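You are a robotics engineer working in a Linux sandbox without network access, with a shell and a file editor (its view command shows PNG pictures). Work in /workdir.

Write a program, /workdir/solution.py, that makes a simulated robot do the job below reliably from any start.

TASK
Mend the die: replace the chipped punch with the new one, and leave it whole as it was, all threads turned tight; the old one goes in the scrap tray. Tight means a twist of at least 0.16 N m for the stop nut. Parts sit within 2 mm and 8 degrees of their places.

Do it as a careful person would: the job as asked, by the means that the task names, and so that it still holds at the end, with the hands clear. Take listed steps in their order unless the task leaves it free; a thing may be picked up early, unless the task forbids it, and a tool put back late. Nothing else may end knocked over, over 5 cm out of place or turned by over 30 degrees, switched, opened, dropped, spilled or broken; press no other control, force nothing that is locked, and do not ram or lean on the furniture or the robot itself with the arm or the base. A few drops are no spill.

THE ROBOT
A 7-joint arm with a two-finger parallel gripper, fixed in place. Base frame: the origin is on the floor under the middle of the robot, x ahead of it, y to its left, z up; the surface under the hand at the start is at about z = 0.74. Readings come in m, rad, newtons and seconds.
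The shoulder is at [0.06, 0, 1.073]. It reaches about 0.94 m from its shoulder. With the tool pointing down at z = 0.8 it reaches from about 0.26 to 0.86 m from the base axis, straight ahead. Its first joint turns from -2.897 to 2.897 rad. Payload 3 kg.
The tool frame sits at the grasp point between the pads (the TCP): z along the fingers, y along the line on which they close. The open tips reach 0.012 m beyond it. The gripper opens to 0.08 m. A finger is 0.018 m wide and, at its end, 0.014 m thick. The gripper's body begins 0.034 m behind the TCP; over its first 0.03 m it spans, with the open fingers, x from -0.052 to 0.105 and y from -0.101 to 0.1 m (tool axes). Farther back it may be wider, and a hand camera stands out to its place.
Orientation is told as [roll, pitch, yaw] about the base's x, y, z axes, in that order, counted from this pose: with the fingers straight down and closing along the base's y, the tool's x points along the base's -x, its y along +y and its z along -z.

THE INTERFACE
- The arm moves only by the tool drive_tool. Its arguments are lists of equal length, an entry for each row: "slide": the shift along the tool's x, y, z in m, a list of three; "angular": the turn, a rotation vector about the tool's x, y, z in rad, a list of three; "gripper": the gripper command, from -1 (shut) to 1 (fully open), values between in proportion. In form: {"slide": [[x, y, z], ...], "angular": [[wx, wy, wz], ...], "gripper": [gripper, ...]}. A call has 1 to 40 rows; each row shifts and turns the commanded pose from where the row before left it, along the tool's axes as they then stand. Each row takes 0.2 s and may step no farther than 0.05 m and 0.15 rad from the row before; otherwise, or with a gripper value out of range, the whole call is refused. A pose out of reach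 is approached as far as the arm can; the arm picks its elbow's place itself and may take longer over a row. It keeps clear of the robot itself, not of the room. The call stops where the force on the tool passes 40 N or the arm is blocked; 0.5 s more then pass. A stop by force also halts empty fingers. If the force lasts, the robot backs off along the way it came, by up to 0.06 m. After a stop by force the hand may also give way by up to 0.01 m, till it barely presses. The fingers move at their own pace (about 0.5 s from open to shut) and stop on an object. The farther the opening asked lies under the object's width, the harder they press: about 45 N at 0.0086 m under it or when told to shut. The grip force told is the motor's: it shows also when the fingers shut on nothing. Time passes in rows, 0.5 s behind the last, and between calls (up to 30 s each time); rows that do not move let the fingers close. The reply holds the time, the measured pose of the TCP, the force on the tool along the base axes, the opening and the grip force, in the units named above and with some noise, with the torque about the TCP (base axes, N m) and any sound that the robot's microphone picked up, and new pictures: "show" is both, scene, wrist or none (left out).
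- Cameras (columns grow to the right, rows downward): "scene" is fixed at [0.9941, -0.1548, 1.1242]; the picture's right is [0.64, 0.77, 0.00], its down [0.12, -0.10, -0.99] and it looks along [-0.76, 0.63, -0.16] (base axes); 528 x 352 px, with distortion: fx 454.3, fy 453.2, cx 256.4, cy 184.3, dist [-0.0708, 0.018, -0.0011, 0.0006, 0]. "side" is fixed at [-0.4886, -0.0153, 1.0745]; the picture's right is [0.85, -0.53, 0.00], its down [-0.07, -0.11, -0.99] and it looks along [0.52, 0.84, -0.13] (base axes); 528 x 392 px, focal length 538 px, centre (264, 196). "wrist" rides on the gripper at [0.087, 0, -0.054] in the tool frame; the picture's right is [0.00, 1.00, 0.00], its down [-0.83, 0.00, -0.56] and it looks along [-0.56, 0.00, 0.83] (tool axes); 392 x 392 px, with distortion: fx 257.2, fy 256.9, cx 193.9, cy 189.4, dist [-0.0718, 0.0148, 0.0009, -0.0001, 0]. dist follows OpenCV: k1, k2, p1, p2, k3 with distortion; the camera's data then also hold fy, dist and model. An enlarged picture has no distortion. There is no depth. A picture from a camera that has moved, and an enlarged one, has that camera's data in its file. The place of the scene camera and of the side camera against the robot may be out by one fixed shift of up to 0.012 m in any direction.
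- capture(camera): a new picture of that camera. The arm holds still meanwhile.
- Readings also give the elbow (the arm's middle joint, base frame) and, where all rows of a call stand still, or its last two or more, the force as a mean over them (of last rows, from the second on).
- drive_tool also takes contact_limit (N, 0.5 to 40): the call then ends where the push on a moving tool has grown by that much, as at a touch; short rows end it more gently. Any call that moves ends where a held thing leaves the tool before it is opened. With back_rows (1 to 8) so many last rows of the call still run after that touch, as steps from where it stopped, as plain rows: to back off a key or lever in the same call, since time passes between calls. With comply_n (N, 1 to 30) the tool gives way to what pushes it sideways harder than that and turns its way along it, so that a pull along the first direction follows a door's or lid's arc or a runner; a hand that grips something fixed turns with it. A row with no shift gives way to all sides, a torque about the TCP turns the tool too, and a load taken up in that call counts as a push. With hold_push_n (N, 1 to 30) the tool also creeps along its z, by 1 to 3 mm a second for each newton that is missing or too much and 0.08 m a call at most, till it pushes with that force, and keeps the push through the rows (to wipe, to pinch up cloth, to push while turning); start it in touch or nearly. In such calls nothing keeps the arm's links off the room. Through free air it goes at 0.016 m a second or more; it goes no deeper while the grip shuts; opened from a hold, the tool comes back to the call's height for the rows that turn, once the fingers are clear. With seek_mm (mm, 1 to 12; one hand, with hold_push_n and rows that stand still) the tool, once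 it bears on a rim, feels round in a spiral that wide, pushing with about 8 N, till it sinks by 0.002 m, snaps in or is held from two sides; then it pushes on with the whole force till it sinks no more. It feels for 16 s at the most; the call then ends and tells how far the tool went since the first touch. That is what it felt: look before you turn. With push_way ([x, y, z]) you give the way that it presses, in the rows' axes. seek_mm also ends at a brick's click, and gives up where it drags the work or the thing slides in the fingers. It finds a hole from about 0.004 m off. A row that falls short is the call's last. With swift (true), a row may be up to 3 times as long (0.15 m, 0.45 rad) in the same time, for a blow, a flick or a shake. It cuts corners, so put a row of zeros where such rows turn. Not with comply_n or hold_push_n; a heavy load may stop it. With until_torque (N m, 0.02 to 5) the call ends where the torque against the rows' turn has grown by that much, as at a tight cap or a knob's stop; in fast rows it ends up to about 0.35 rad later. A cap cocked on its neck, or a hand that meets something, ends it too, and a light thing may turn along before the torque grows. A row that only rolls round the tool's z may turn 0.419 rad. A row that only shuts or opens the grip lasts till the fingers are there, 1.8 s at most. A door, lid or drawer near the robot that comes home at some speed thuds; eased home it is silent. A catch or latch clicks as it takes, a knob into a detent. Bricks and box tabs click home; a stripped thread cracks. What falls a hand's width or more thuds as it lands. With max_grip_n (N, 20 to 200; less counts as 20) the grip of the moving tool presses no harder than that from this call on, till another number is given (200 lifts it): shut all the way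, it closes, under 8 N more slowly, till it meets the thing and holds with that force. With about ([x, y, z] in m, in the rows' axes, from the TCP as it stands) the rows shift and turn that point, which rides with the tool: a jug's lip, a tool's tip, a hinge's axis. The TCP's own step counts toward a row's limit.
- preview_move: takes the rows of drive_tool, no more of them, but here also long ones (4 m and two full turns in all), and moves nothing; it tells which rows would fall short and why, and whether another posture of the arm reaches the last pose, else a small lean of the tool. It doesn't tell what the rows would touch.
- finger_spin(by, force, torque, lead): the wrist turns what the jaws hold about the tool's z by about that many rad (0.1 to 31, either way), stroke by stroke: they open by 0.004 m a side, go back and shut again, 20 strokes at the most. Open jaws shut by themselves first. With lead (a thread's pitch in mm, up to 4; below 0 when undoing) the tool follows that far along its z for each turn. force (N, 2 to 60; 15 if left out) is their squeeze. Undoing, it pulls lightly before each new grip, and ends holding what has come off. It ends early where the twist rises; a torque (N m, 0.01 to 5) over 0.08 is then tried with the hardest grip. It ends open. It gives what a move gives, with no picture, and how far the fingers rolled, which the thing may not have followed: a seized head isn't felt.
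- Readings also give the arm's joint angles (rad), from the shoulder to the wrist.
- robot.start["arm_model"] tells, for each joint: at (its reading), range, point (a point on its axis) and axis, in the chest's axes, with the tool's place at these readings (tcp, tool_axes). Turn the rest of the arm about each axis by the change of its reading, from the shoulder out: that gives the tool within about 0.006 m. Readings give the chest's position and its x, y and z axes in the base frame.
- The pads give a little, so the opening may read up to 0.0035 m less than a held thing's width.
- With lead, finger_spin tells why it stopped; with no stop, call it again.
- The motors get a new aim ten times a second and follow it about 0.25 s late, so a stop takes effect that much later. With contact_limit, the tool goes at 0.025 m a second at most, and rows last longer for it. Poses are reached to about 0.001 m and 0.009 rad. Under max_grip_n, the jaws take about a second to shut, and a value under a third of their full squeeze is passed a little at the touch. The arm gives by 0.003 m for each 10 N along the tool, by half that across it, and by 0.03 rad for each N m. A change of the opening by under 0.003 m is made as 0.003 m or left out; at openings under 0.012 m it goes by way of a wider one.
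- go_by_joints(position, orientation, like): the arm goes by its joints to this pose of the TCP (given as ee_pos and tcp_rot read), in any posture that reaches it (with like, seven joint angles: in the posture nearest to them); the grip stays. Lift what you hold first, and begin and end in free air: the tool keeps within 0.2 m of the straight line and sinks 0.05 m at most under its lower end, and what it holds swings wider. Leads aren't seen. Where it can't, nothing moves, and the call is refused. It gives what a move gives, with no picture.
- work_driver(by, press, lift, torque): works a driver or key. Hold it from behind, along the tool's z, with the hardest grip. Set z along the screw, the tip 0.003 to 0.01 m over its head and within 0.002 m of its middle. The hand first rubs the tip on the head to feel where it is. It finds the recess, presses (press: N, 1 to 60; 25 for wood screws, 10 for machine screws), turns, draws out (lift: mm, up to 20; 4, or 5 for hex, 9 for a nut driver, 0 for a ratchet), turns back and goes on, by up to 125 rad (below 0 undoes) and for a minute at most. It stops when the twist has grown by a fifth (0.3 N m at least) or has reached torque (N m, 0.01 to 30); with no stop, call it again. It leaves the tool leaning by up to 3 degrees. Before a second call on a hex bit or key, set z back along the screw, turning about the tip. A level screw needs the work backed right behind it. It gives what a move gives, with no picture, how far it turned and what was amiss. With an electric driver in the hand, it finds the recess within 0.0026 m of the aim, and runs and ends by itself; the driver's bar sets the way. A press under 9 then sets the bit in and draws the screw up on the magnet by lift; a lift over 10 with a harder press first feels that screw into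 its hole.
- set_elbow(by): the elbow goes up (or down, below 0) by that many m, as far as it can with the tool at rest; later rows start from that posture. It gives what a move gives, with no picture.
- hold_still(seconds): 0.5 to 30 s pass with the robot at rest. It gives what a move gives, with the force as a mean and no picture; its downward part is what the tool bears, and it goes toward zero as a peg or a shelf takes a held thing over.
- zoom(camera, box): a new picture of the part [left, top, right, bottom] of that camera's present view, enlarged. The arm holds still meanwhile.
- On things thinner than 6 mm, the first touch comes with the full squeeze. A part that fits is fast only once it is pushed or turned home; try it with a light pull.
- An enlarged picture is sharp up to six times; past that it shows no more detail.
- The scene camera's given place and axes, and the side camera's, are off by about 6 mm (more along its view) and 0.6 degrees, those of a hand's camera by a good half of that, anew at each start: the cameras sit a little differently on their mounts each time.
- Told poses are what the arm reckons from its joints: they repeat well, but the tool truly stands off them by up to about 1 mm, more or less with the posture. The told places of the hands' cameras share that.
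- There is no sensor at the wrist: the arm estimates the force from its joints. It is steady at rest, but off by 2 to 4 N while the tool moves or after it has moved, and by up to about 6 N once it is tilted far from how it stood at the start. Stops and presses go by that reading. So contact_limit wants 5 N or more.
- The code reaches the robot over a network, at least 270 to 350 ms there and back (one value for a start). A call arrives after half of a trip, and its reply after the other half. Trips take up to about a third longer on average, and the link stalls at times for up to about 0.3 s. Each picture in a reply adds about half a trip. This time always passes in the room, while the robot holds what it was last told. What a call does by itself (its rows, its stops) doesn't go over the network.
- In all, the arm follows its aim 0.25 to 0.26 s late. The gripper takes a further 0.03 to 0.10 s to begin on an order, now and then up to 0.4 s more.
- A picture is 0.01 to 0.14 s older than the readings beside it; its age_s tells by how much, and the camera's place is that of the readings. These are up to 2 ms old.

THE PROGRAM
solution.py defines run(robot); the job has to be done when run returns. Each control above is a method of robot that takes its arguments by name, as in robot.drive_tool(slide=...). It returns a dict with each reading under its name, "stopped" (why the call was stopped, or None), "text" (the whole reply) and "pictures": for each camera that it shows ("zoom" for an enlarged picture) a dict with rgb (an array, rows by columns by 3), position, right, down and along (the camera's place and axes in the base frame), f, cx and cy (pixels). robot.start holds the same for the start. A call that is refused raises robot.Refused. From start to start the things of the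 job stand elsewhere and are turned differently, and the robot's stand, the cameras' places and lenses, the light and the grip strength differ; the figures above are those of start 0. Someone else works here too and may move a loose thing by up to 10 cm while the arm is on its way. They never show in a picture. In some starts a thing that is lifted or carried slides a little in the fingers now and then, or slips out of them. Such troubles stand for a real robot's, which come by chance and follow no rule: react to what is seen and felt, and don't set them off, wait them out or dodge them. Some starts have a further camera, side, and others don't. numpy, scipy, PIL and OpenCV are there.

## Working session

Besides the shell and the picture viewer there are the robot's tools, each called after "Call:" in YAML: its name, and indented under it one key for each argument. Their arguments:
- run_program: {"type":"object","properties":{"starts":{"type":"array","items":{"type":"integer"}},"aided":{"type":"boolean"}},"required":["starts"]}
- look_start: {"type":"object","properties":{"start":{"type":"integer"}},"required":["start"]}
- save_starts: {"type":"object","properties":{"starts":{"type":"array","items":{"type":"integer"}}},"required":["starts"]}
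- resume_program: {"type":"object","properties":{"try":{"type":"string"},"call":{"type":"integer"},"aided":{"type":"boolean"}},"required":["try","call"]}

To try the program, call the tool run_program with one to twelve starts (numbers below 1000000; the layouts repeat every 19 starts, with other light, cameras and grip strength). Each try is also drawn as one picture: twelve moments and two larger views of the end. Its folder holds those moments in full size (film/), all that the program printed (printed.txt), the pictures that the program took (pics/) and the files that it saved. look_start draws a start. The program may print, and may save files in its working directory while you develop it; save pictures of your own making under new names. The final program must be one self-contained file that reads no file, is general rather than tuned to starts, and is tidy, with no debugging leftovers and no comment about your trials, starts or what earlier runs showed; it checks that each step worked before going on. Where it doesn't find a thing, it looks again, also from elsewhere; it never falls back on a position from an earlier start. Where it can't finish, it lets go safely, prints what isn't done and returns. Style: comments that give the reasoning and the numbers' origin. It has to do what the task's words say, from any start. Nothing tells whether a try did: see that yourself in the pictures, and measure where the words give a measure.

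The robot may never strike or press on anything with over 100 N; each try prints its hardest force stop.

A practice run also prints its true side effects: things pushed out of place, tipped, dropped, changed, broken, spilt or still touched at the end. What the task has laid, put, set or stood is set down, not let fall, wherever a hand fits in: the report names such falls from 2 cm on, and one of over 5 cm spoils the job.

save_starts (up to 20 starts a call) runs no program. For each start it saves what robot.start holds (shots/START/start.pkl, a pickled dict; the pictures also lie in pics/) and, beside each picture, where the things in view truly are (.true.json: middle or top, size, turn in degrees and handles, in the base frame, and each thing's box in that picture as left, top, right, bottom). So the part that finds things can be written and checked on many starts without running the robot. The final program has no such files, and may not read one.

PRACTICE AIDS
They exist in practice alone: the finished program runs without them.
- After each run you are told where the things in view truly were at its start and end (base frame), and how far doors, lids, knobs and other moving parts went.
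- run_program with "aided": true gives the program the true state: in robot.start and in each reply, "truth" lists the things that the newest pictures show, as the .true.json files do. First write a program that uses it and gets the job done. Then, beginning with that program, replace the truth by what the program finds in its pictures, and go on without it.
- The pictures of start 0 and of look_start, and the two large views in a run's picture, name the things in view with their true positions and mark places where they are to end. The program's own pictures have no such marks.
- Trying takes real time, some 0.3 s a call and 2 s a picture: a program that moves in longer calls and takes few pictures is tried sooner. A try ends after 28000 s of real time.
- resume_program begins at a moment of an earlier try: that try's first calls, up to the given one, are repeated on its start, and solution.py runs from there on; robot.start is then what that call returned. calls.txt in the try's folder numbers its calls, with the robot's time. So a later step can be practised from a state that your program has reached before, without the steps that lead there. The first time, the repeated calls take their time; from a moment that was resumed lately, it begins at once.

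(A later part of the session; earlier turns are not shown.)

View /workdir/pics/a.png

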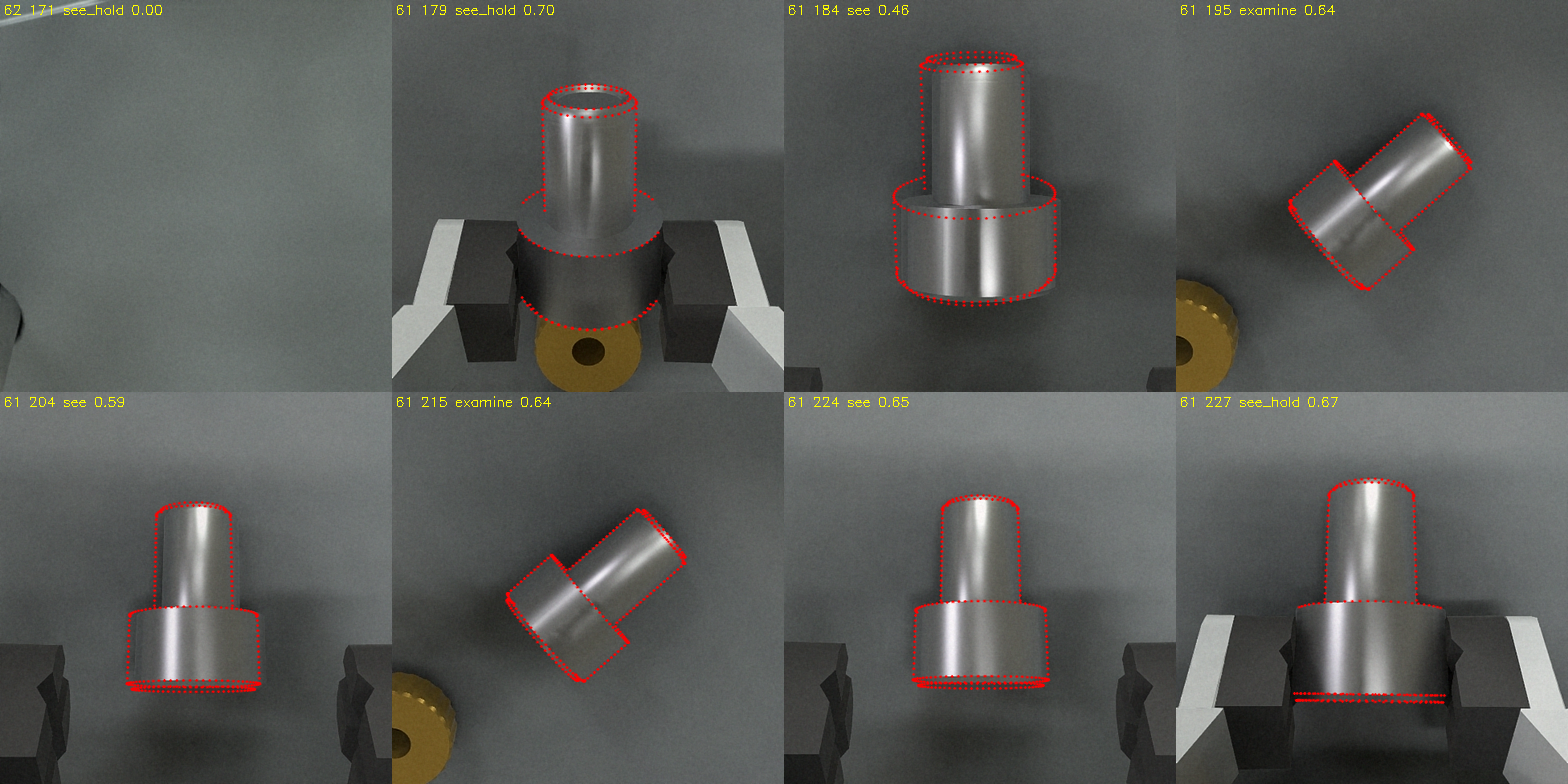

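```bash
cd /workdir && cat mk.sh && wc -l src/*.py && cat src/a_geom.py src/b_parts.py src/c_vision.py
```

```text
#!/bin/sh
# ./mk.sh dev -> solution.py with the logging wrapper; ./mk.sh -> plain
cd /workdir; cat src/*.py > solution.py
[ "$1" = dev ] && cat dev/wrap.py $2 >> solution.py
python -c "import solution" && wc -l solution.py
  202 src/a_geom.py
   47 src/b_parts.py
  192 src/c_vision.py
  144 src/d_find.py
  146 src/e_arm.py
  247 src/f_bench.py
   83 src/g_plan.py
  289 src/h_job.py
 1350 total
from functools import lru_cache
from itertools import product

import numpy as np
import cv2
from scipy.optimize import least_squares
from scipy.spatial.transform import Rotation

MM = 0.001
UP = np.array([0.0, 0.0, 1.0])
TABLE = 0.74
SHOULDER = np.array([0.06, 0.0, 1.073])


# ---------------------------------------------------------------- geometry

def turn(vector):
    return cv2.Rodrigues(np.asarray(vector, float))[0]


def turn_z(angle):
    return turn([0.0, 0.0, angle])


def turn_vector(R):
    return Rotation.from_matrix(R).as_rotvec()


def wrap(angle, period=2 * np.pi):
    return (angle + period / 2) % period - period / 2


def norm(v):
    return float(np.linalg.norm(v))


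def circle(steps):
    return np.arange(steps) * 2 * np.pi / steps


def azimuth(p):
    return float(np.arctan2(p[1] - SHOULDER[1], p[0] - SHOULDER[0]))


def at_height(p, z):
    return np.array([p[0], p[1], z])


class Pose:
    """A rigid placement: local points x lie at R x + t."""

    def __init__(self, t=(0, 0, 0), R=None):
        self.t = np.array(t, float)
        self.R = np.eye(3) if R is None else np.array(R, float)

    def __call__(self, x):
        return np.asarray(x, float) @ self.R.T + self.t

    def __mul__(self, other):
        return Pose(self(other.t), self.R @ other.R)

    def inverse(self):
        return Pose(-self.R.T @ self.t, self.R.T)

    def shifted(self, by):
        return Pose(self.t + by, self.R)

    def nudged(self, x):
        """Shifted by x[:3] and turned by x[3:] about its own origin, in outer axes."""
        return Pose(self.t + x[:3], turn(x[3:]) @ self.R)

    @property
    def heading(self):
        """Direction of the local y axis, as a turn about the vertical."""
        return float(np.arctan2(-self.R[0, 1], self.R[1, 1]))

    @property
    def tilt(self):
        return float(np.arccos(np.clip(self.R[2, 2], -1, 1)))


class Shape:
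    """Cylinders and slabs, given in mm: the edges they show and the space they fill."""

    def __init__(self):
        self.points, self.tangents = np.zeros((0, 3)), np.zeros((0, 3))
        self.walls, self.cylinders, self.boxes = [], [], []

    def _add(self, points, tangents):
        self.points = np.vstack([self.points, points * MM])
        self.tangents = np.vstack([self.tangents, tangents])
        return self

    def ring(self, r, z, x=0, y=0, start=0, span=2 * np.pi):
        n = max(3, int(r * span / 1.2))
        a = start + (np.arange(n) + 0.5) * span / n
        return self._add(np.c_[x + r * np.cos(a), y + r * np.sin(a), np.full(n, z)],
                         np.c_[-np.sin(a), np.cos(a), np.zeros(n)])

    def line(self, a, b):
        a, b = np.array(a, float), np.array(b, float)
        n = max(2, int(norm(b - a) / 2.5))
        return self._add(a + np.outer((np.arange(n) + 0.5) / n, b - a),
                         np.tile((b - a) / norm(b - a), (n, 1)))

    def outline(self, hx, hy, z, corner):
        for s in (-1, 1):
            self.line((corner - hx, s * hy, z), (hx - corner, s * hy, z))
            self.line((s * hx, corner - hy, z), (s * hx, hy - corner, z))
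        for i, (sx, sy) in enumerate(((1, 1), (-1, 1), (-1, -1), (1, -1))):
            self.ring(corner, z, sx * (hx - corner), sy * (hy - corner), i * np.pi / 2, np.pi / 2)
        return self

    def block(self, low, high):
        self.boxes.append((np.array(low) * MM, np.array(high) * MM))
        return self

    def box(self, xs, ys, zs):
        """A block between these limits, with its twelve edges."""
        for i in (0, 1):
            for k in (0, 1):
                self.line((xs[0], ys[i], zs[k]), (xs[1], ys[i], zs[k]))
                self.line((xs[i], ys[0], zs[k]), (xs[i], ys[1], zs[k]))
                self.line((xs[i], ys[k], zs[0]), (xs[i], ys[k], zs[1]))
        return self.block(*np.sort([xs, ys, zs]).T)

    def slab(self, hx, hy, z0, z1, corner):
        self.outline(hx, hy, z0, corner).outline(hx, hy, z1, corner)
        self.block((-hx, corner - hy, z0), (hx, hy - corner, z1))
        return self.block((corner - hx, -hy, z0), (hx - corner, hy, z1))

    def rod(self, r, z0, z1, x=0, y=0, bevels=(0, 0)):
        """A cylinder with its two rims; a bevelled rim shows two edges, and None none."""
        self.walls.append(np.array([x, y, z0, z1, r]) * MM)
        inset = [b or 0 for b in bevels]
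        self.cylinders.append(np.array([x, y, z0 + inset[0], z1 - inset[1], r]) * MM)
        for z, inward, bevel in ((z0, 1, bevels[0]), (z1, -1, bevels[1])):
            if bevel is not None:
                self.ring(r - bevel, z, x, y)
            if bevel:
                self.ring(r, z + inward * bevel, x, y)
        return self

    def join(self, other, x=0, y=0, z=0):
        d = np.array([x, y, z]) * MM
        self._add((other.points + d) / MM, other.tangents)
        for mine, theirs in ((self.walls, other.walls), (self.cylinders, other.cylinders)):
            mine += [c + [d[0], d[1], d[2], d[2], 0] for c in theirs]
        self.boxes += [(low + d, high + d) for low, high in other.boxes]
        return self

    def corners(self):
        """For each solid, points whose convex hull it is."""
        for low, high in self.boxes:
            yield np.array(list(product(*zip(low, high))))
        for x, y, z0, z1, r in self.cylinders:
            yield np.array([(x + r * np.cos(a), y + r * np.sin(a), z) for a in circle(16) for z in (z0, z1)])

    def hides(self, points, eye, skin=0.3 * MM):
        """Which points are out of sight from the eye (both in this shape's frame)."""
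        d = eye - points
        d[np.abs(d) < 1e-9] = 1e-9
        hidden = np.zeros(len(points), bool)
        for low, high in self.boxes:
            a, b = (low + skin - points) / d, (high - skin - points) / d
            hidden |= np.minimum(a, b).max(1).clip(0) < np.maximum(a, b).min(1).clip(None, 1)
        flat = (d[:, :2] ** 2).sum(1)
        for x, y, z0, z1, r in self.cylinders:
            o = points[:, :2] - [x, y]
            middle = -(o * d[:, :2]).sum(1) / flat
            half = np.sqrt((middle ** 2 - ((o ** 2).sum(1) - (r - skin) ** 2) / flat).clip(0))
            a, b = (z0 + skin - points[:, 2]) / d[:, 2], (z1 - skin - points[:, 2]) / d[:, 2]
            hidden |= (np.maximum(middle - half, np.minimum(a, b)).clip(0)
                       < np.minimum(middle + half, np.maximum(a, b)).clip(None, 1))
        return hidden

    def edges(self, eye):
        """Points and tangents of the rims and outlines that are in sight from the eye."""
        points, tangents = [self.points], [self.tangents]
        for x, y, z0, z1, r in self.walls:
            d = eye[:2] - [x, y]
            if norm(d) > r:
                z = np.arange(z0 + MM, z1 - 0.7 * MM, MM)
                for side in (-1, 1):
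                    a = np.arctan2(d[1], d[0]) + side * np.arccos(r / norm(d))
                    points.append(np.c_[np.tile([x + r * np.cos(a), y + r * np.sin(a)], (len(z), 1)), z])
                    tangents.append(np.tile(UP, (len(z), 1)))
        points, tangents = np.vstack(points), np.vstack(tangents)
        seen = ~self.hides(points, eye)
        return points[seen], tangents[seen]

    def distance(self, points):
        """How far each point is from the solid (0 inside)."""
        gap = np.full(len(points), np.inf)
        for low, high in self.boxes:
            out = np.maximum(low - points, points - high).clip(0)
            gap = np.minimum(gap, np.linalg.norm(out, axis=1))
        for x, y, z0, z1, r in self.cylinders:
            radial = (np.hypot(points[:, 0] - x, points[:, 1] - y) - r).clip(0)
            axial = np.maximum(z0 - points[:, 2], points[:, 2] - z1).clip(0)
            gap = np.minimum(gap, np.hypot(radial, axial))
        return gap


# ---------------------------------------------------------------- the parts
# Sizes in mm, measured in enlarged hand-camera pictures. Each part's origin is the middle of
# its underside. The die's x runs from post to post and its y away from the robot.

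POST = 52
NUT = Shape().rod(13.95, 3, 13, bevels=(0, 0.5)).rod(8, 0, 3, bevels=(0, None)).ring(4.25, 13).ring(4.25, 0)
PAD = Shape().rod(17, 0, 12, bevels=(0, 0.6)).ring(13.5, 0)
PUNCH = Shape().rod(13, 22, 36, bevels=(0, 1)).rod(8, 0, 22, bevels=(1, None))
PLATE = (Shape().slab(67.8, 19.8, 0, 10, 6).rod(9.9, 10, 33.6, bevels=(0, 1))
         .ring(7.1, 10, POST).ring(7.1, 10, -POST))
FRAME = Shape().slab(91.7, 39.7, 0, 16.7, 3).slab(68, 20, 58, 67.9, 6)
for _x in (-1, 1):
    FRAME.rod(7, 68, 100.5, _x * POST, bevels=(None, 0)).rod(3.9, 100.5, 114, _x * POST, bevels=(None, 0.9))
    FRAME.cylinders.append(np.array([_x * POST, 0, 17, 58, 12.5]) * MM)  # spring
    FRAME.ring(5.5, 21.8, _x * 80, 27).ring(5.5, 21.8, _x * 80, -27)  # bolt heads
FRAME.cylinders.append(np.array([0, 0, 17, 40, 18]) * MM)  # die ring
WHOLE = Shape().join(FRAME).join(PAD, z=78).join(PLATE, z=90).join(NUT, POST, z=101).join(NUT, -POST, z=101)
STAND = Shape().slab(58, 25, 0, 22, 2)
TRAY = Shape().outline(55, 45, 30, 7).outline(52, 42, 30, 4).outline(55, 45, 0, 7)
TRAY.block((-53, -43, 0), (53, 43, 4))
for _x in (-1, 1):
    TRAY.block((_x * 53.5 - 1.5, -42, 0), (_x * 53.5 + 1.5, 42, 30))
    TRAY.block((-52, _x * 43.5 - 1.5, 0), (52, _x * 43.5 + 1.5, 30))


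@lru_cache
def jaws(opening):
    """The fingers at this opening (mm) and the face of the gripper's body, in the tool frame."""
    shape, h = Shape().box((-19, 19), (-100, 100), (-45, -34)), opening / 2
    for s in (-1, 1):
        shape.box((-9, 9), (s * h, s * (h + 14.5)), (-6, 12))
        shape.box((-10, 10), (s * (h + 7), s * (h + 20)), (-15, -6))
        shape.box((-10.5, 10.5), (s * (h + 7), s * (h + 26)), (-34, -15))
    return shape


@lru_cache
def hand(opening):
    """The jaws with the rest of the gripper, its plug, and the camera on its stalk."""
    shape = Shape().join(jaws(opening))
    for half, zs in ((23, (-62, -45)), (26, (-85, -62)), (33, (-105, -85))):
        shape.box((-half, half), (-101, 101), zs)
    shape.box((-54, -26), (-22, 22), (-85, -45))
    shape.box((26, 50), (-8, 8), (-100, -80)).box((50, 77), (-8, 8), (-92, -68))
    return shape.box((76, 113), (-14, 14), (-83, -46))


# ---------------------------------------------------------------- fitting shapes to pictures

class View:
    """A picture without distortion, its camera's pose, and the things known to block its sight."""

    def __init__(self, picture, mount=None, blockers=(), grey=None):
        rgb = np.ascontiguousarray(picture["rgb"], np.uint8)
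        self.f, self.centre = picture["f"], np.array([picture["cx"], picture["cy"]])
        if picture.get("dist") is not None:
            K = np.array([[self.f, 0, self.centre[0]], [0, self.f, self.centre[1]], [0, 0, 1]])
            lens = K.copy()
            lens[1, 1] = picture.get("fy", self.f)
            rgb = cv2.undistort(rgb, lens, np.array(picture["dist"], float), None, K)
        axes = np.column_stack([picture["right"], picture["down"], picture["along"]])
        self.told = Pose(picture["position"], Rotation.from_matrix(axes).as_matrix())
        self.camera = self.told * mount if mount else self.told
        self.blockers = list(blockers)
        self.rgb = rgb
        self.size = np.array(rgb.shape[1::-1])
        # On a log scale an edge is as strong in shade as in light; the offset keeps grain in
        # the blacks from counting as edges.
        self.log = np.log(rgb.astype(np.float32) + 25)
        self._slopes = {}
        # The table fills most of a whole picture, so its median takes out the colour cast.
        self.grey = np.median(rgb.reshape(-1, 3), axis=0) if grey is None else grey
        self.hsv = cv2.cvtColor(np.float32(cv2.GaussianBlur(rgb, (0, 0), 0.7) / self.grey), cv2.COLOR_RGB2HSV)

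    def project(self, points):
        q = self.camera.inverse()(points)
        return self.centre + self.f * q[..., :2] / np.maximum(q[..., 2:], 1e-3)

    def inside(self, pixels, margin=3):
        return ((pixels >= margin) & (pixels <= self.size - 1 - margin)).all(-1)

    def on_plane(self, pixels, z):
        """Where the rays through these pixels meet the level z."""
        pixels = np.atleast_2d(pixels)
        rays = np.c_[(pixels - self.centre) / self.f, np.ones(len(pixels))] @ self.camera.R.T
        return self.camera.t + rays * ((z - self.camera.t[2]) / np.minimum(rays[:, 2], -1e-3))[:, None]

    def scale(self, point):
        """Pixels per metre at that point."""
        return self.f / max(self.camera.inverse()(point)[2], 0.02)

    def blocked(self, points):
        hidden = np.zeros(len(points), bool)
        for shape, pose in self.blockers:
            back = pose.inverse()
            hidden |= shape.hides(back(points), back(self.camera.t), skin=-0.7 * MM)
        return hidden

    def coloured(self, colour):
        return cv2.inRange(self.hsv, *np.array(colour, np.float32).T.copy()) > 0

    def at(self, image, points):
        """The image's values where these points appear; 0 outside the picture."""
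        pixels = self.project(points)
        u, v = np.moveaxis(pixels.round().clip(0, self.size - 1).astype(int), -1, 0)
        return image[v, u] * self.inside(pixels, 0)

    def covered(self, things, margin=0):
        """The pixels that these (shape, pose) pairs fill, and so many more around them."""
        mask = np.zeros(self.rgb.shape[:2], np.uint8)
        for shape, pose in things:
            for corners in shape.corners():
                pixels = self.project(pose(corners)).clip(-2e4, 2e4)
                cv2.fillConvexPoly(mask, cv2.convexHull(pixels.round().astype(np.int32)), 1)
        return cv2.dilate(mask, np.ones((2 * margin + 1,) * 2, np.uint8)) > 0

    def slopes(self, blur):
        """The x and y gradients of the three colours, scaled so that a step reads as its height."""
        if blur not in self._slopes:
            soft = cv2.GaussianBlur(self.log, (0, 0), blur)
            gain = np.sqrt(2 * np.pi * (blur ** 2 + 1)) / 8
            self._slopes[blur] = [cv2.Sobel(soft, -1, *d, scale=gain) for d in ((1, 0), (0, 1))]
        return self._slopes[blur]

    def contrast(self, pixels, normals, blur):
        """Edge strength across and along the given normals, at rows of pixels."""
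        where = pixels.astype(np.float32)
        gx, gy = (np.concatenate([cv2.remap(g, where[i:i + 30000], None, cv2.INTER_LINEAR)
                                  for i in range(0, len(where), 30000)]) for g in self.slopes(blur))
        nx, ny = normals[..., :1].astype(np.float32), normals[..., 1:].astype(np.float32)
        return (np.sqrt(((gx * nx + gy * ny) ** 2).mean(-1)),
                np.sqrt(((gy * nx - gx * ny) ** 2).mean(-1)))

    def outline(self, shape, pose, clip=True):
        """The shape's edge points in sight: local points, pixels and normals in the picture."""
        points, tangents = shape.edges(pose.inverse()(self.camera.t))
        pixels = self.project(pose(points))
        along = self.project(pose(points + 1e-4 * tangents)) - pixels
        normals = along[:, ::-1] * [1, -1] / (np.linalg.norm(along, axis=1, keepdims=True) + 1e-12)
        keep = self.inside(pixels) & ~self.blocked(pose(points)) if clip else slice(None)
        return points[keep], pixels[keep], normals[keep]


FAINT = 0.035  # an edge of this log contrast stands clear of the grain and the table's smudges


def edge_worth(across, along):
    """0 to 1: is there an edge that runs the expected way? Strong clutter gains nothing."""
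    return across ** 2 / (across ** 2 + 6 * along ** 2 + FAINT ** 2)


def agreement(views, shape, pose):
    """Mean worth of the picture's edges where the shape should show some, to within a pixel."""
    worth = []
    for view in views:
        _, pixels, normals = view.outline(shape, pose)
        if len(pixels):
            spots = pixels[:, None] + np.array([-1, 0, 1])[None, :, None] * normals[:, None]
            worth.append(edge_worth(*view.contrast(spots, normals[:, None], 1.0)).max(1))
    worth = np.concatenate(worth) if worth else np.zeros(0)
    return float(worth.sum() / max(len(worth), 40))


def sweep(views, shape, pose, shifts, blur=1.5, most=80):
    """Edge agreement of the shape at each of many small shifts."""
    total, count = np.zeros(len(shifts)), np.zeros(len(shifts))
    for view in views:
        points, _, normals = view.outline(shape, pose, clip=False)
        pick = np.linspace(0, len(points) - 1, min(most, len(points))).astype(int)
        world = pose(points[pick])[None] + shifts[:, None]
        pixels = view.project(world)
        seen = view.inside(pixels)
        if view.blockers:
            seen &= ~view.blocked(world.reshape(-1, 3)).reshape(seen.shape)
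        total += (edge_worth(*view.contrast(pixels, normals[pick][None], blur)) * seen).sum(1)
        count += seen.sum(1)
    return total / np.maximum(count, most / 2)


def grid(*reaches, step):
    """Shifts on a lattice out to the given reach along x, y and z."""
    axes = [np.arange(-round(r / step), round(r / step) + 1) * step for r in reaches]
    return np.stack(np.meshgrid(*axes, indexing="ij"), -1).reshape(-1, 3)


def refine(views, shape, pose, slack, reach=2 * MM):
    """Pull the shape's edges onto the picture's. slack: how far (m, rad) each of the six
    freedoms may be expected to be off, 0 for one that is known."""
    slack = np.array(slack, float)
    free = np.flatnonzero(slack)
    x = np.zeros(6)
    for shrink in (1, 1, 0.6, 0.6, 0.35, 0.35, 0.2, 0.2):
        now = pose.nudged(x)
        rows, wants, weights = [], [], []
        for view in views:
            points, pixels, normals = view.outline(shape, now)
            if len(points) < 8:
                continue
            span = max(2.0, reach * shrink * view.scale(now.t))
            offsets = np.arange(-np.ceil(span) - 1, np.ceil(span) + 1.1, 0.5)
            across, along = view.contrast(pixels[:, None] + offsets[None, :, None] * normals[:, None],
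                                          normals[:, None], 1.0)
            a, b, c = across[:, :-2], across[:, 1:-1], across[:, 2:]
            worth = edge_worth(across, along)[:, 1:-1] * ((b >= a) & (b > c))
            best = (worth * b ** 0.3 * np.exp(-(offsets[1:-1] / span) ** 2)).argmax(1)
            i = np.arange(len(points))
            a, b, c = a[i, best], b[i, best], c[i, best]
            want = offsets[1:-1][best] + (0.25 * (a - c) / np.minimum(a - 2 * b + c, -1e-9)).clip(-0.5, 0.5)
            rows.append(np.column_stack([
                ((view.project(pose.nudged(x + 1e-5 * np.eye(6)[k])(points)) - pixels) * normals).sum(1) / 1e-5
                for k in free]))
            wants.append(want)
            weights.append(worth[i, best] ** 2 / (1 + (want / (0.4 * span)) ** 2) ** 2)
        if not rows:
            break
        J, want, w = np.vstack(rows), np.concatenate(wants), np.concatenate(weights)
        # Neighbouring points err alike, so each counts as if it were 2 px uncertain.
        prior = (2 / slack[free]) ** 2
        x[free] += np.linalg.solve(J.T @ (w[:, None] * J) + np.diag(prior), J.T @ (w * want) - prior * x[free])
    return pose.nudged(x)


def fit(views, shape, guesses, reach, slack):
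    """The best pose near any of the guesses, and its agreement with the pictures.
    reach: how far to search along x, y and z."""
    scale = views[0].scale(guesses[0].t)
    step = max(1.5 / scale, max(reach) / (8 if min(reach) else 14))
    shifts = grid(*reach, step=step)
    starts = []
    for guess in guesses:
        scores = sweep(views, shape, guess, shifts, max(1.0, round(0.5 * step * scale)))
        starts.append((scores.max(), guess.shifted(shifts[scores.argmax()])))
    results = []
    for _, pose in sorted(starts, key=lambda start: -start[0])[:6]:
        pose = refine(views, shape, refine(views, shape, pose, slack, 1.5 * step + MM), slack, MM)
        results.append((pose, agreement(views, shape, pose)))
    return max(results, key=lambda result: result[1])
```

```bash
cd /workdir && cat src/d_find.py src/e_arm.py
```

```text
# ---------------------------------------------------------------- finding things
# Ranges of hue (degrees), saturation and brightness, with the table's grey as white of 1.

BRASS = ((28, 55), (0.33, 1), (0.6, 9))
GREEN = ((115, 205), (0.1, 1), (0, 1.05))
BLUE = ((200, 250), (0.3, 1), (0, 1.3))
ORANGE = ((5, 28), (0.58, 1), (0.6, 9))
WOOD = ((24, 42), (0.28, 0.62), (0.7, 9))
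RUST = ((5, 33), (0.35, 1), (0, 9))
WHITE = ((0, 360), (0, 0.22), (1.28, 9))
BLACK = ((0, 360), (0, 1), (0, 0.5))
VIVID = ((0, 360), (0.33, 1), (0.3, 9))


def blobs(mask, least=1):
    """The pixels of each connected patch, the largest first."""
    count, labels, stats, _ = cv2.connectedComponentsWithStats(mask.astype(np.uint8))
    order = sorted(range(1, count), key=lambda i: -stats[i, cv2.CC_STAT_AREA])
    return [np.argwhere(labels == i)[:, ::-1] for i in order if stats[i, cv2.CC_STAT_AREA] >= least]


def facing_robot(pose):
    """The die is the same from both sides: take the pose whose y points away from the robot."""
    away = pose.R[:2, 1] @ (pose.t - SHOULDER)[:2] > 0
    return pose if away else pose * Pose(R=turn_z(np.pi))


def spot_die(view):
    """Rough poses of the die with their scores: two brass nuts, a post's span apart, over blue
    springs and a green base. The card's drawings of it are too small and have white round them."""
    brass, green, blue, white = (cv2.dilate(view.coloured(c).astype(np.uint8), np.ones((3, 3), np.uint8))
                                 for c in (BRASS, GREEN, BLUE, WHITE))
    nuts = np.array([(x, 0, 109) for x in (-POST, POST)]) * MM
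    between = np.array([(x, 0, 104) for x in (-24, 24)]) * MM
    base = np.array(list(product((-84, -64, -32, 0, 32, 64, 84), (-33, 33), (14,)))) * MM
    springs = np.array(list(product((-POST, POST), (-9, 9), (28, 40)))) * MM
    around = np.array(list(product((-115, 0, 115), (-60, 60), (0,)))) * MM
    found = []
    for patch in blobs(view.coloured(BRASS), 4)[:60]:
        nut = view.on_plane(patch.mean(0), TABLE + nuts[0, 2])[0]
        if 0.3 < norm((nut - SHOULDER)[:2]) < 1.0:
            poses = [Pose(at_height(nut, TABLE), turn_z(a)) * Pose([POST * MM, 0, 0]) for a in circle(60)]

            def share(mask, probes):
                return view.at(mask, np.array([pose(probes) for pose in poses])).mean(1)

            score = (share(brass, nuts) ** 2 * (share(green, base) + 0.5 * share(blue, springs))
                     * (1 - share(brass, between)) * (1 - share(white, around)))
            # Neighbouring headings score alike; smoothing finds the middle of the run.
            best = (score + np.roll(score, 1) + np.roll(score, -1)).argmax()
            found.append((score[best], facing_robot(poses[best])))
    return sorted((guess for guess in found if guess[0] > 0.1), key=lambda guess: -guess[0])


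def calibrate(cameras, seen):
    """The hand camera's error on its mount and the die's true pose, from the camera's told poses
    and where the die seemed to be from each. Only one mount makes all the sightings agree."""
    start = Pose(at_height(seen[0].t, TABLE), turn_z(seen[0].heading))
    top = [0, 0, 0.1]  # the fit is surest where the edges crowd, at the top plate

    def unpack(x):
        return Pose().nudged(x[:6]), start.nudged(np.r_[x[6:9], 0, 0, x[9]])

    def misfit(x):
        mount, die = unpack(x)
        # Each term is divided by its usual size: the mount's as told, a sighting's as measured.
        terms = [x[:3] / (4 * MM), x[3:6] / 0.007, [x[8] / (2 * MM)]]
        for camera, pose in zip(cameras, seen):
            pose = camera * mount * camera.inverse() * pose
            terms += [(pose(top) - die(top)) / (0.4 * MM), turn_vector(pose.R @ die.R.T) / 0.004]
        return np.concatenate(terms)

    return unpack(least_squares(misfit, np.zeros(10), x_scale=MM, loss="soft_l1", f_scale=2).x)


def spot_card(view, die, hidden):
    """Shape and pose of the instruction card, an obstacle behind the die. Its foot is the nearest
    long, straight step from grey to white; its drawings show shorter ones farther back."""
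    xs, ys = np.arange(-0.45, 0.45, 0.004), np.arange(0.05, 0.35, 0.002)
    lattice = np.stack(np.meshgrid(xs, ys, [0], indexing="ij"), -1)[:, :, 0]
    lines = []
    for angle in np.arange(-0.5, 0.51, 0.01):
        frame = die * Pose(R=turn_z(angle))
        light, seen = view.at(view.log.min(-1), frame(lattice)), view.at(~hidden, frame(lattice))
        step = (light[:, 2:] - light[:, :-2] > 0.12) & seen[:, 2:] & seen[:, :-2]
        lines += [(step[:, i].sum(), ys[i], frame, np.flatnonzero(step[:, i]), seen[:, i]) for i in range(len(ys) - 2)]
    longest = max(line[0] for line in lines)
    if longest < 25:
        return None
    nearest = min(line[1] for line in lines if line[0] > 0.7 * longest)
    _, y, frame, hits, seen = max((line for line in lines if line[1] < nearest + 0.015), key=lambda line: line[0])
    # It may go on wherever the table is not seen to be bare. It leans back by 30 degrees.
    bare = np.flatnonzero(np.convolve(seen & ~np.isin(np.arange(len(xs)), hits), np.ones(5), "same") == 5)
    middle = np.median(hits)
    left, right = xs[max(bare[bare < middle], default=0)], xs[min(bare[bare > middle], default=-1)]
    return Shape().block((left / MM, 0, 0), (right / MM, 200, 330)), frame * Pose([0, y, 0], turn([-0.47, 0, 0]))


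def spot_block(view, shape, colour, level, hidden):
    """A tray or block of this colour that stands on the table, or None."""
    size = np.ptp(shape.points, axis=0)
    area = size[0] * size[1] * view.scale(view.on_plane(view.size / 2, level)[0]) ** 2
    for patch in blobs(view.coloured(colour) & ~hidden, 0.35 * area)[:4]:
        if len(patch) < 2.5 * area:
            middle = at_height(view.on_plane(patch, level + 0.7 * size[2]).mean(0), level)
            guesses = [Pose(middle, turn_z(a / 2)) for a in circle(30)]
            pose, score = fit([view], shape, guesses, (0.025, 0.025, 0), (0.01, 0.01, 0, 0, 0, 0.1))
            if score > 0.6 and view.at(~hidden, pose(shape.points)).mean() > 0.8:
                return pose
    return None


def peaks(image, size, floor):
    """The pixels where the image, averaged over that size, is highest; the best first."""
    density, found = cv2.GaussianBlur(np.float32(image), (0, 0), size), []
    _, peak, _, pixel = cv2.minMaxLoc(density)
    while peak > floor:
        found.append(pixel)
        cv2.circle(density, pixel, int(2.5 * size), 0, -1)
        _, peak, _, pixel = cv2.minMaxLoc(density)
    return found


def crispness(view):
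    """0 to 1 for each pixel: is it on the edge of a thing? Smudges and shadows are soft: they
    show more on a coarse scale than on a fine one."""
    fine, coarse = (np.sqrt((gx ** 2 + gy ** 2).mean(-1)) for gx, gy in (view.slopes(1.2), view.slopes(3.5)))
    crisp = (fine - 0.4 * coarse - np.median(fine)).clip(0)
    return crisp ** 2 / (crisp ** 2 + FAINT ** 2)


def resting(shape, middle, level, tilt=0.0, heading=0.0):
    """The shape's pose when it rests on that level, tipped so far about its y, around that point."""
    R = turn_z(heading) @ turn([0, tilt, 0])
    points = shape.points @ R.T
    low, high = points.min(0), points.max(0)
    return Pose(at_height(middle - (low + high) / 2, level - low[2]), R)


def levelled(pose):
    """A tilt of under two degrees is the fit's scatter: the thing stands flat."""
    return Pose(pose.t, turn_z(pose.heading)) if pose.tilt < 0.035 else pose


# ---------------------------------------------------------------- the arm and its camera

FINGERS_DOWN = np.diag([-1.0, 1.0, -1.0])
TRAVEL = 0.925  # the longest part hangs 37 mm under the TCP and then clears the die by 24 mm


class Trouble(Exception):
    """A step did not go as planned; it may be tried again after a new look."""


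def pointing_down(heading, lean=0.0):
    """Tool axes. With the heading along the arm, the camera is on the robot's side; a positive
    lean swings the fingers toward the camera's side."""
    return turn_z(heading) @ FINGERS_DOWN @ turn([0, lean, 0])


def in_reach(tool):
    """From the arm model: the wrist lies 0.207 m behind the TCP and 0.088 m aside, and the arm
    stretches to 0.719 m. The last joint's range bounds the heading."""
    axis = tool.R[:, 2]
    wrist = tool.t - 0.207 * axis - SHOULDER
    stretch = np.hypot(norm(np.cross(wrist, axis)) - 0.088, wrist @ axis)
    return 0.25 < stretch < 0.711 and abs(wrap(tool.heading - azimuth(tool.t) - 0.8)) < 2.45


class Arm:
    """Moves between absolute poses. Rows go on from the pose last commanded, so that is tracked."""

    def __init__(self, robot):
        self.robot = robot
        self.opening = robot.start["grip_width"]
        self.held = self.hold = None  # the part in the fingers, and its pose in the tool frame
        self.read(robot.start)

    def read(self, reply):
        self.reply, self.width = reply, reply["grip_width"]
        turned = Rotation.from_euler("xyz", reply["tcp_rot"]).as_matrix()
        self.pose = self.aim = Pose(reply["ee_pos"], turned @ FINGERS_DOWN)

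    def path(self, goal, step, turn_step):
        """Poses on the straight way, turning in the direction that the last joint has room for."""
        start = self.aim
        spin = wrap(goal.heading - start.heading)
        last = self.reply["joint angles"][6] + wrap(azimuth(goal.t) - azimuth(start.t)) - spin
        spin += 2 * np.pi * round((last + 0.785) / (2 * np.pi))  # -0.785 is the middle of its range
        swing = turn_vector(start.R.T @ turn_z(-spin) @ goal.R)
        n = int(max(norm(goal.t - start.t) / step, (abs(spin) + norm(swing)) / turn_step)) + 1
        return [Pose(start.t + s * (goal.t - start.t), turn_z(s * spin) @ start.R @ turn(s * swing))
                for s in np.arange(n + 1) / n]

    def rows(self, poses):
        steps = [a.inverse() * b for a, b in zip(poses, poses[1:])]
        return {"slide": [step.t.tolist() for step in steps],
                "angular": [turn_vector(step.R).tolist() for step in steps],
                "gripper": [float(np.clip(self.opening / 0.04 - 1, -1, 1))] * len(steps)}

    def can_go(self, goal):
        return "would fall short" not in self.robot.preview_move(**self.rows(self.path(goal, 0.1, 0.3)))

    def drive(self, poses, **options):
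        """Returns why the move stopped, or None."""
        for i in range(0, len(poses) - 1, 40):
            self.read(self.robot.drive_tool(**self.rows(poses[i:i + 41]), **options))
            if self.reply["stopped"]:
                return self.reply["stopped"]
            aim = poses[min(i + 40, len(poses) - 1)]
            off = np.r_[self.pose.t - aim.t, turn_vector(self.pose.R @ aim.R.T)]
            if norm(off[:3]) > 6 * MM or norm(off[3:]) > 0.06:
                raise Trouble("the arm fell short of its aim")
            # Most of what is left is friction in the joints, which differs with every move.
            # Correcting a third of it each time removes only what persists.
            self.aim = aim.nudged(off / 3)
        return None

    def go(self, goal, step=0.03, turn_step=0.13):
        stop = self.drive(self.path(goal, step, turn_step) + [goal])
        if stop:
            raise Trouble(stop)

    def rise(self, z, step=0.025):
        if self.aim.t[2] < z - 2 * MM:
            self.go(Pose(at_height(self.aim.t, z), self.aim.R), step)

    def travel(self, goal, down=True):
        """Up, across above everything on the table, and down."""
        self.rise(TRAVEL)
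        over = Pose(at_height(goal.t, max(goal.t[2], TRAVEL)), goal.R)
        if not self.can_go(over):
            raise Trouble("the arm can't get there")
        self.go(over)
        if down and goal.t[2] < TRAVEL:
            self.go(goal, 0.02)

    def lower(self, goal, step=2 * MM, limit=6):
        """Go slowly, till a touch. The force reading wanders by 4 N, so 6 N is the lightest."""
        stop = self.drive(self.path(goal, step, 0.05) + [goal], contact_limit=limit)
        if stop and "force" not in stop:
            raise Trouble(stop)
        return bool(stop)

    def grip(self, opening, force=200):
        self.opening = opening
        self.drive([self.aim] * 3, max_grip_n=force)

    def swing_round(self, bearing):
        """Change sides without sweeping the stand's mast: fold the arm upright over its own
        axis, turn it, and unfold it. The poses are those of these joint angles."""
        folded = (0.063, 1.524, (-0.75, 0, 1.3, 0, 2.59, 0))
        unfolded = (0.496, 1.146, (-0.2, 0, 2.1, 0, 1.24, 0))
        for angle, (radius, z, joints) in ((azimuth(self.pose.t), folded), (bearing, folded), (bearing, unfolded)):
            angle = float(np.clip(angle, -2.8, 2.8))
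            place = at_height(SHOULDER + radius * turn_z(angle)[:, 0], z)
            self.read(self.robot.go_by_joints(position=place.tolist(), orientation=[0, 0, angle],
                                              like=[angle, *joints]))


class Eye:
    """The hand camera."""

    def __init__(self, robot, arm):
        self.robot, self.arm = robot, arm
        self.lens = View(robot.start["pictures"]["wrist"])
        self.told = arm.pose.inverse() * self.lens.told
        self.mount, self.grey = Pose(), None

    def look(self, point=None, radius=0.0, blockers=()):
        """An enlarged picture of that point's surroundings, or else the whole picture."""
        size, box = self.lens.size, [0, 0, *self.lens.size]
        if point is not None:
            q = (self.arm.pose * self.told * self.mount).inverse()(point)
            half = np.clip(radius * self.lens.f / max(q[2], 0.02), size[0] / 12, size[0] / 2)
            middle = np.clip(self.lens.centre + self.lens.f * q[:2] / max(q[2], 0.02), half, size - half)
            box = [*(middle - half), *(middle + half)]
        picture = self.robot.zoom(camera="wrist", box=[int(v) for v in box])["pictures"]["zoom"]
        fingers = (jaws(round(self.arm.width / MM)), self.arm.pose)
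        view = View(picture, self.mount, [fingers, *blockers], None if point is None else self.grey)
        self.grey = view.grey
        return view

    def stance(self, point, distance, heading, slant):
        """The tool pose from which the camera looks at the point, so far off the vertical."""
        sight = self.told.R[:, 2]
        R = pointing_down(heading, np.arccos(sight[2]) - slant)
        return Pose(point - R @ (self.told.t + distance * sight), R)
```

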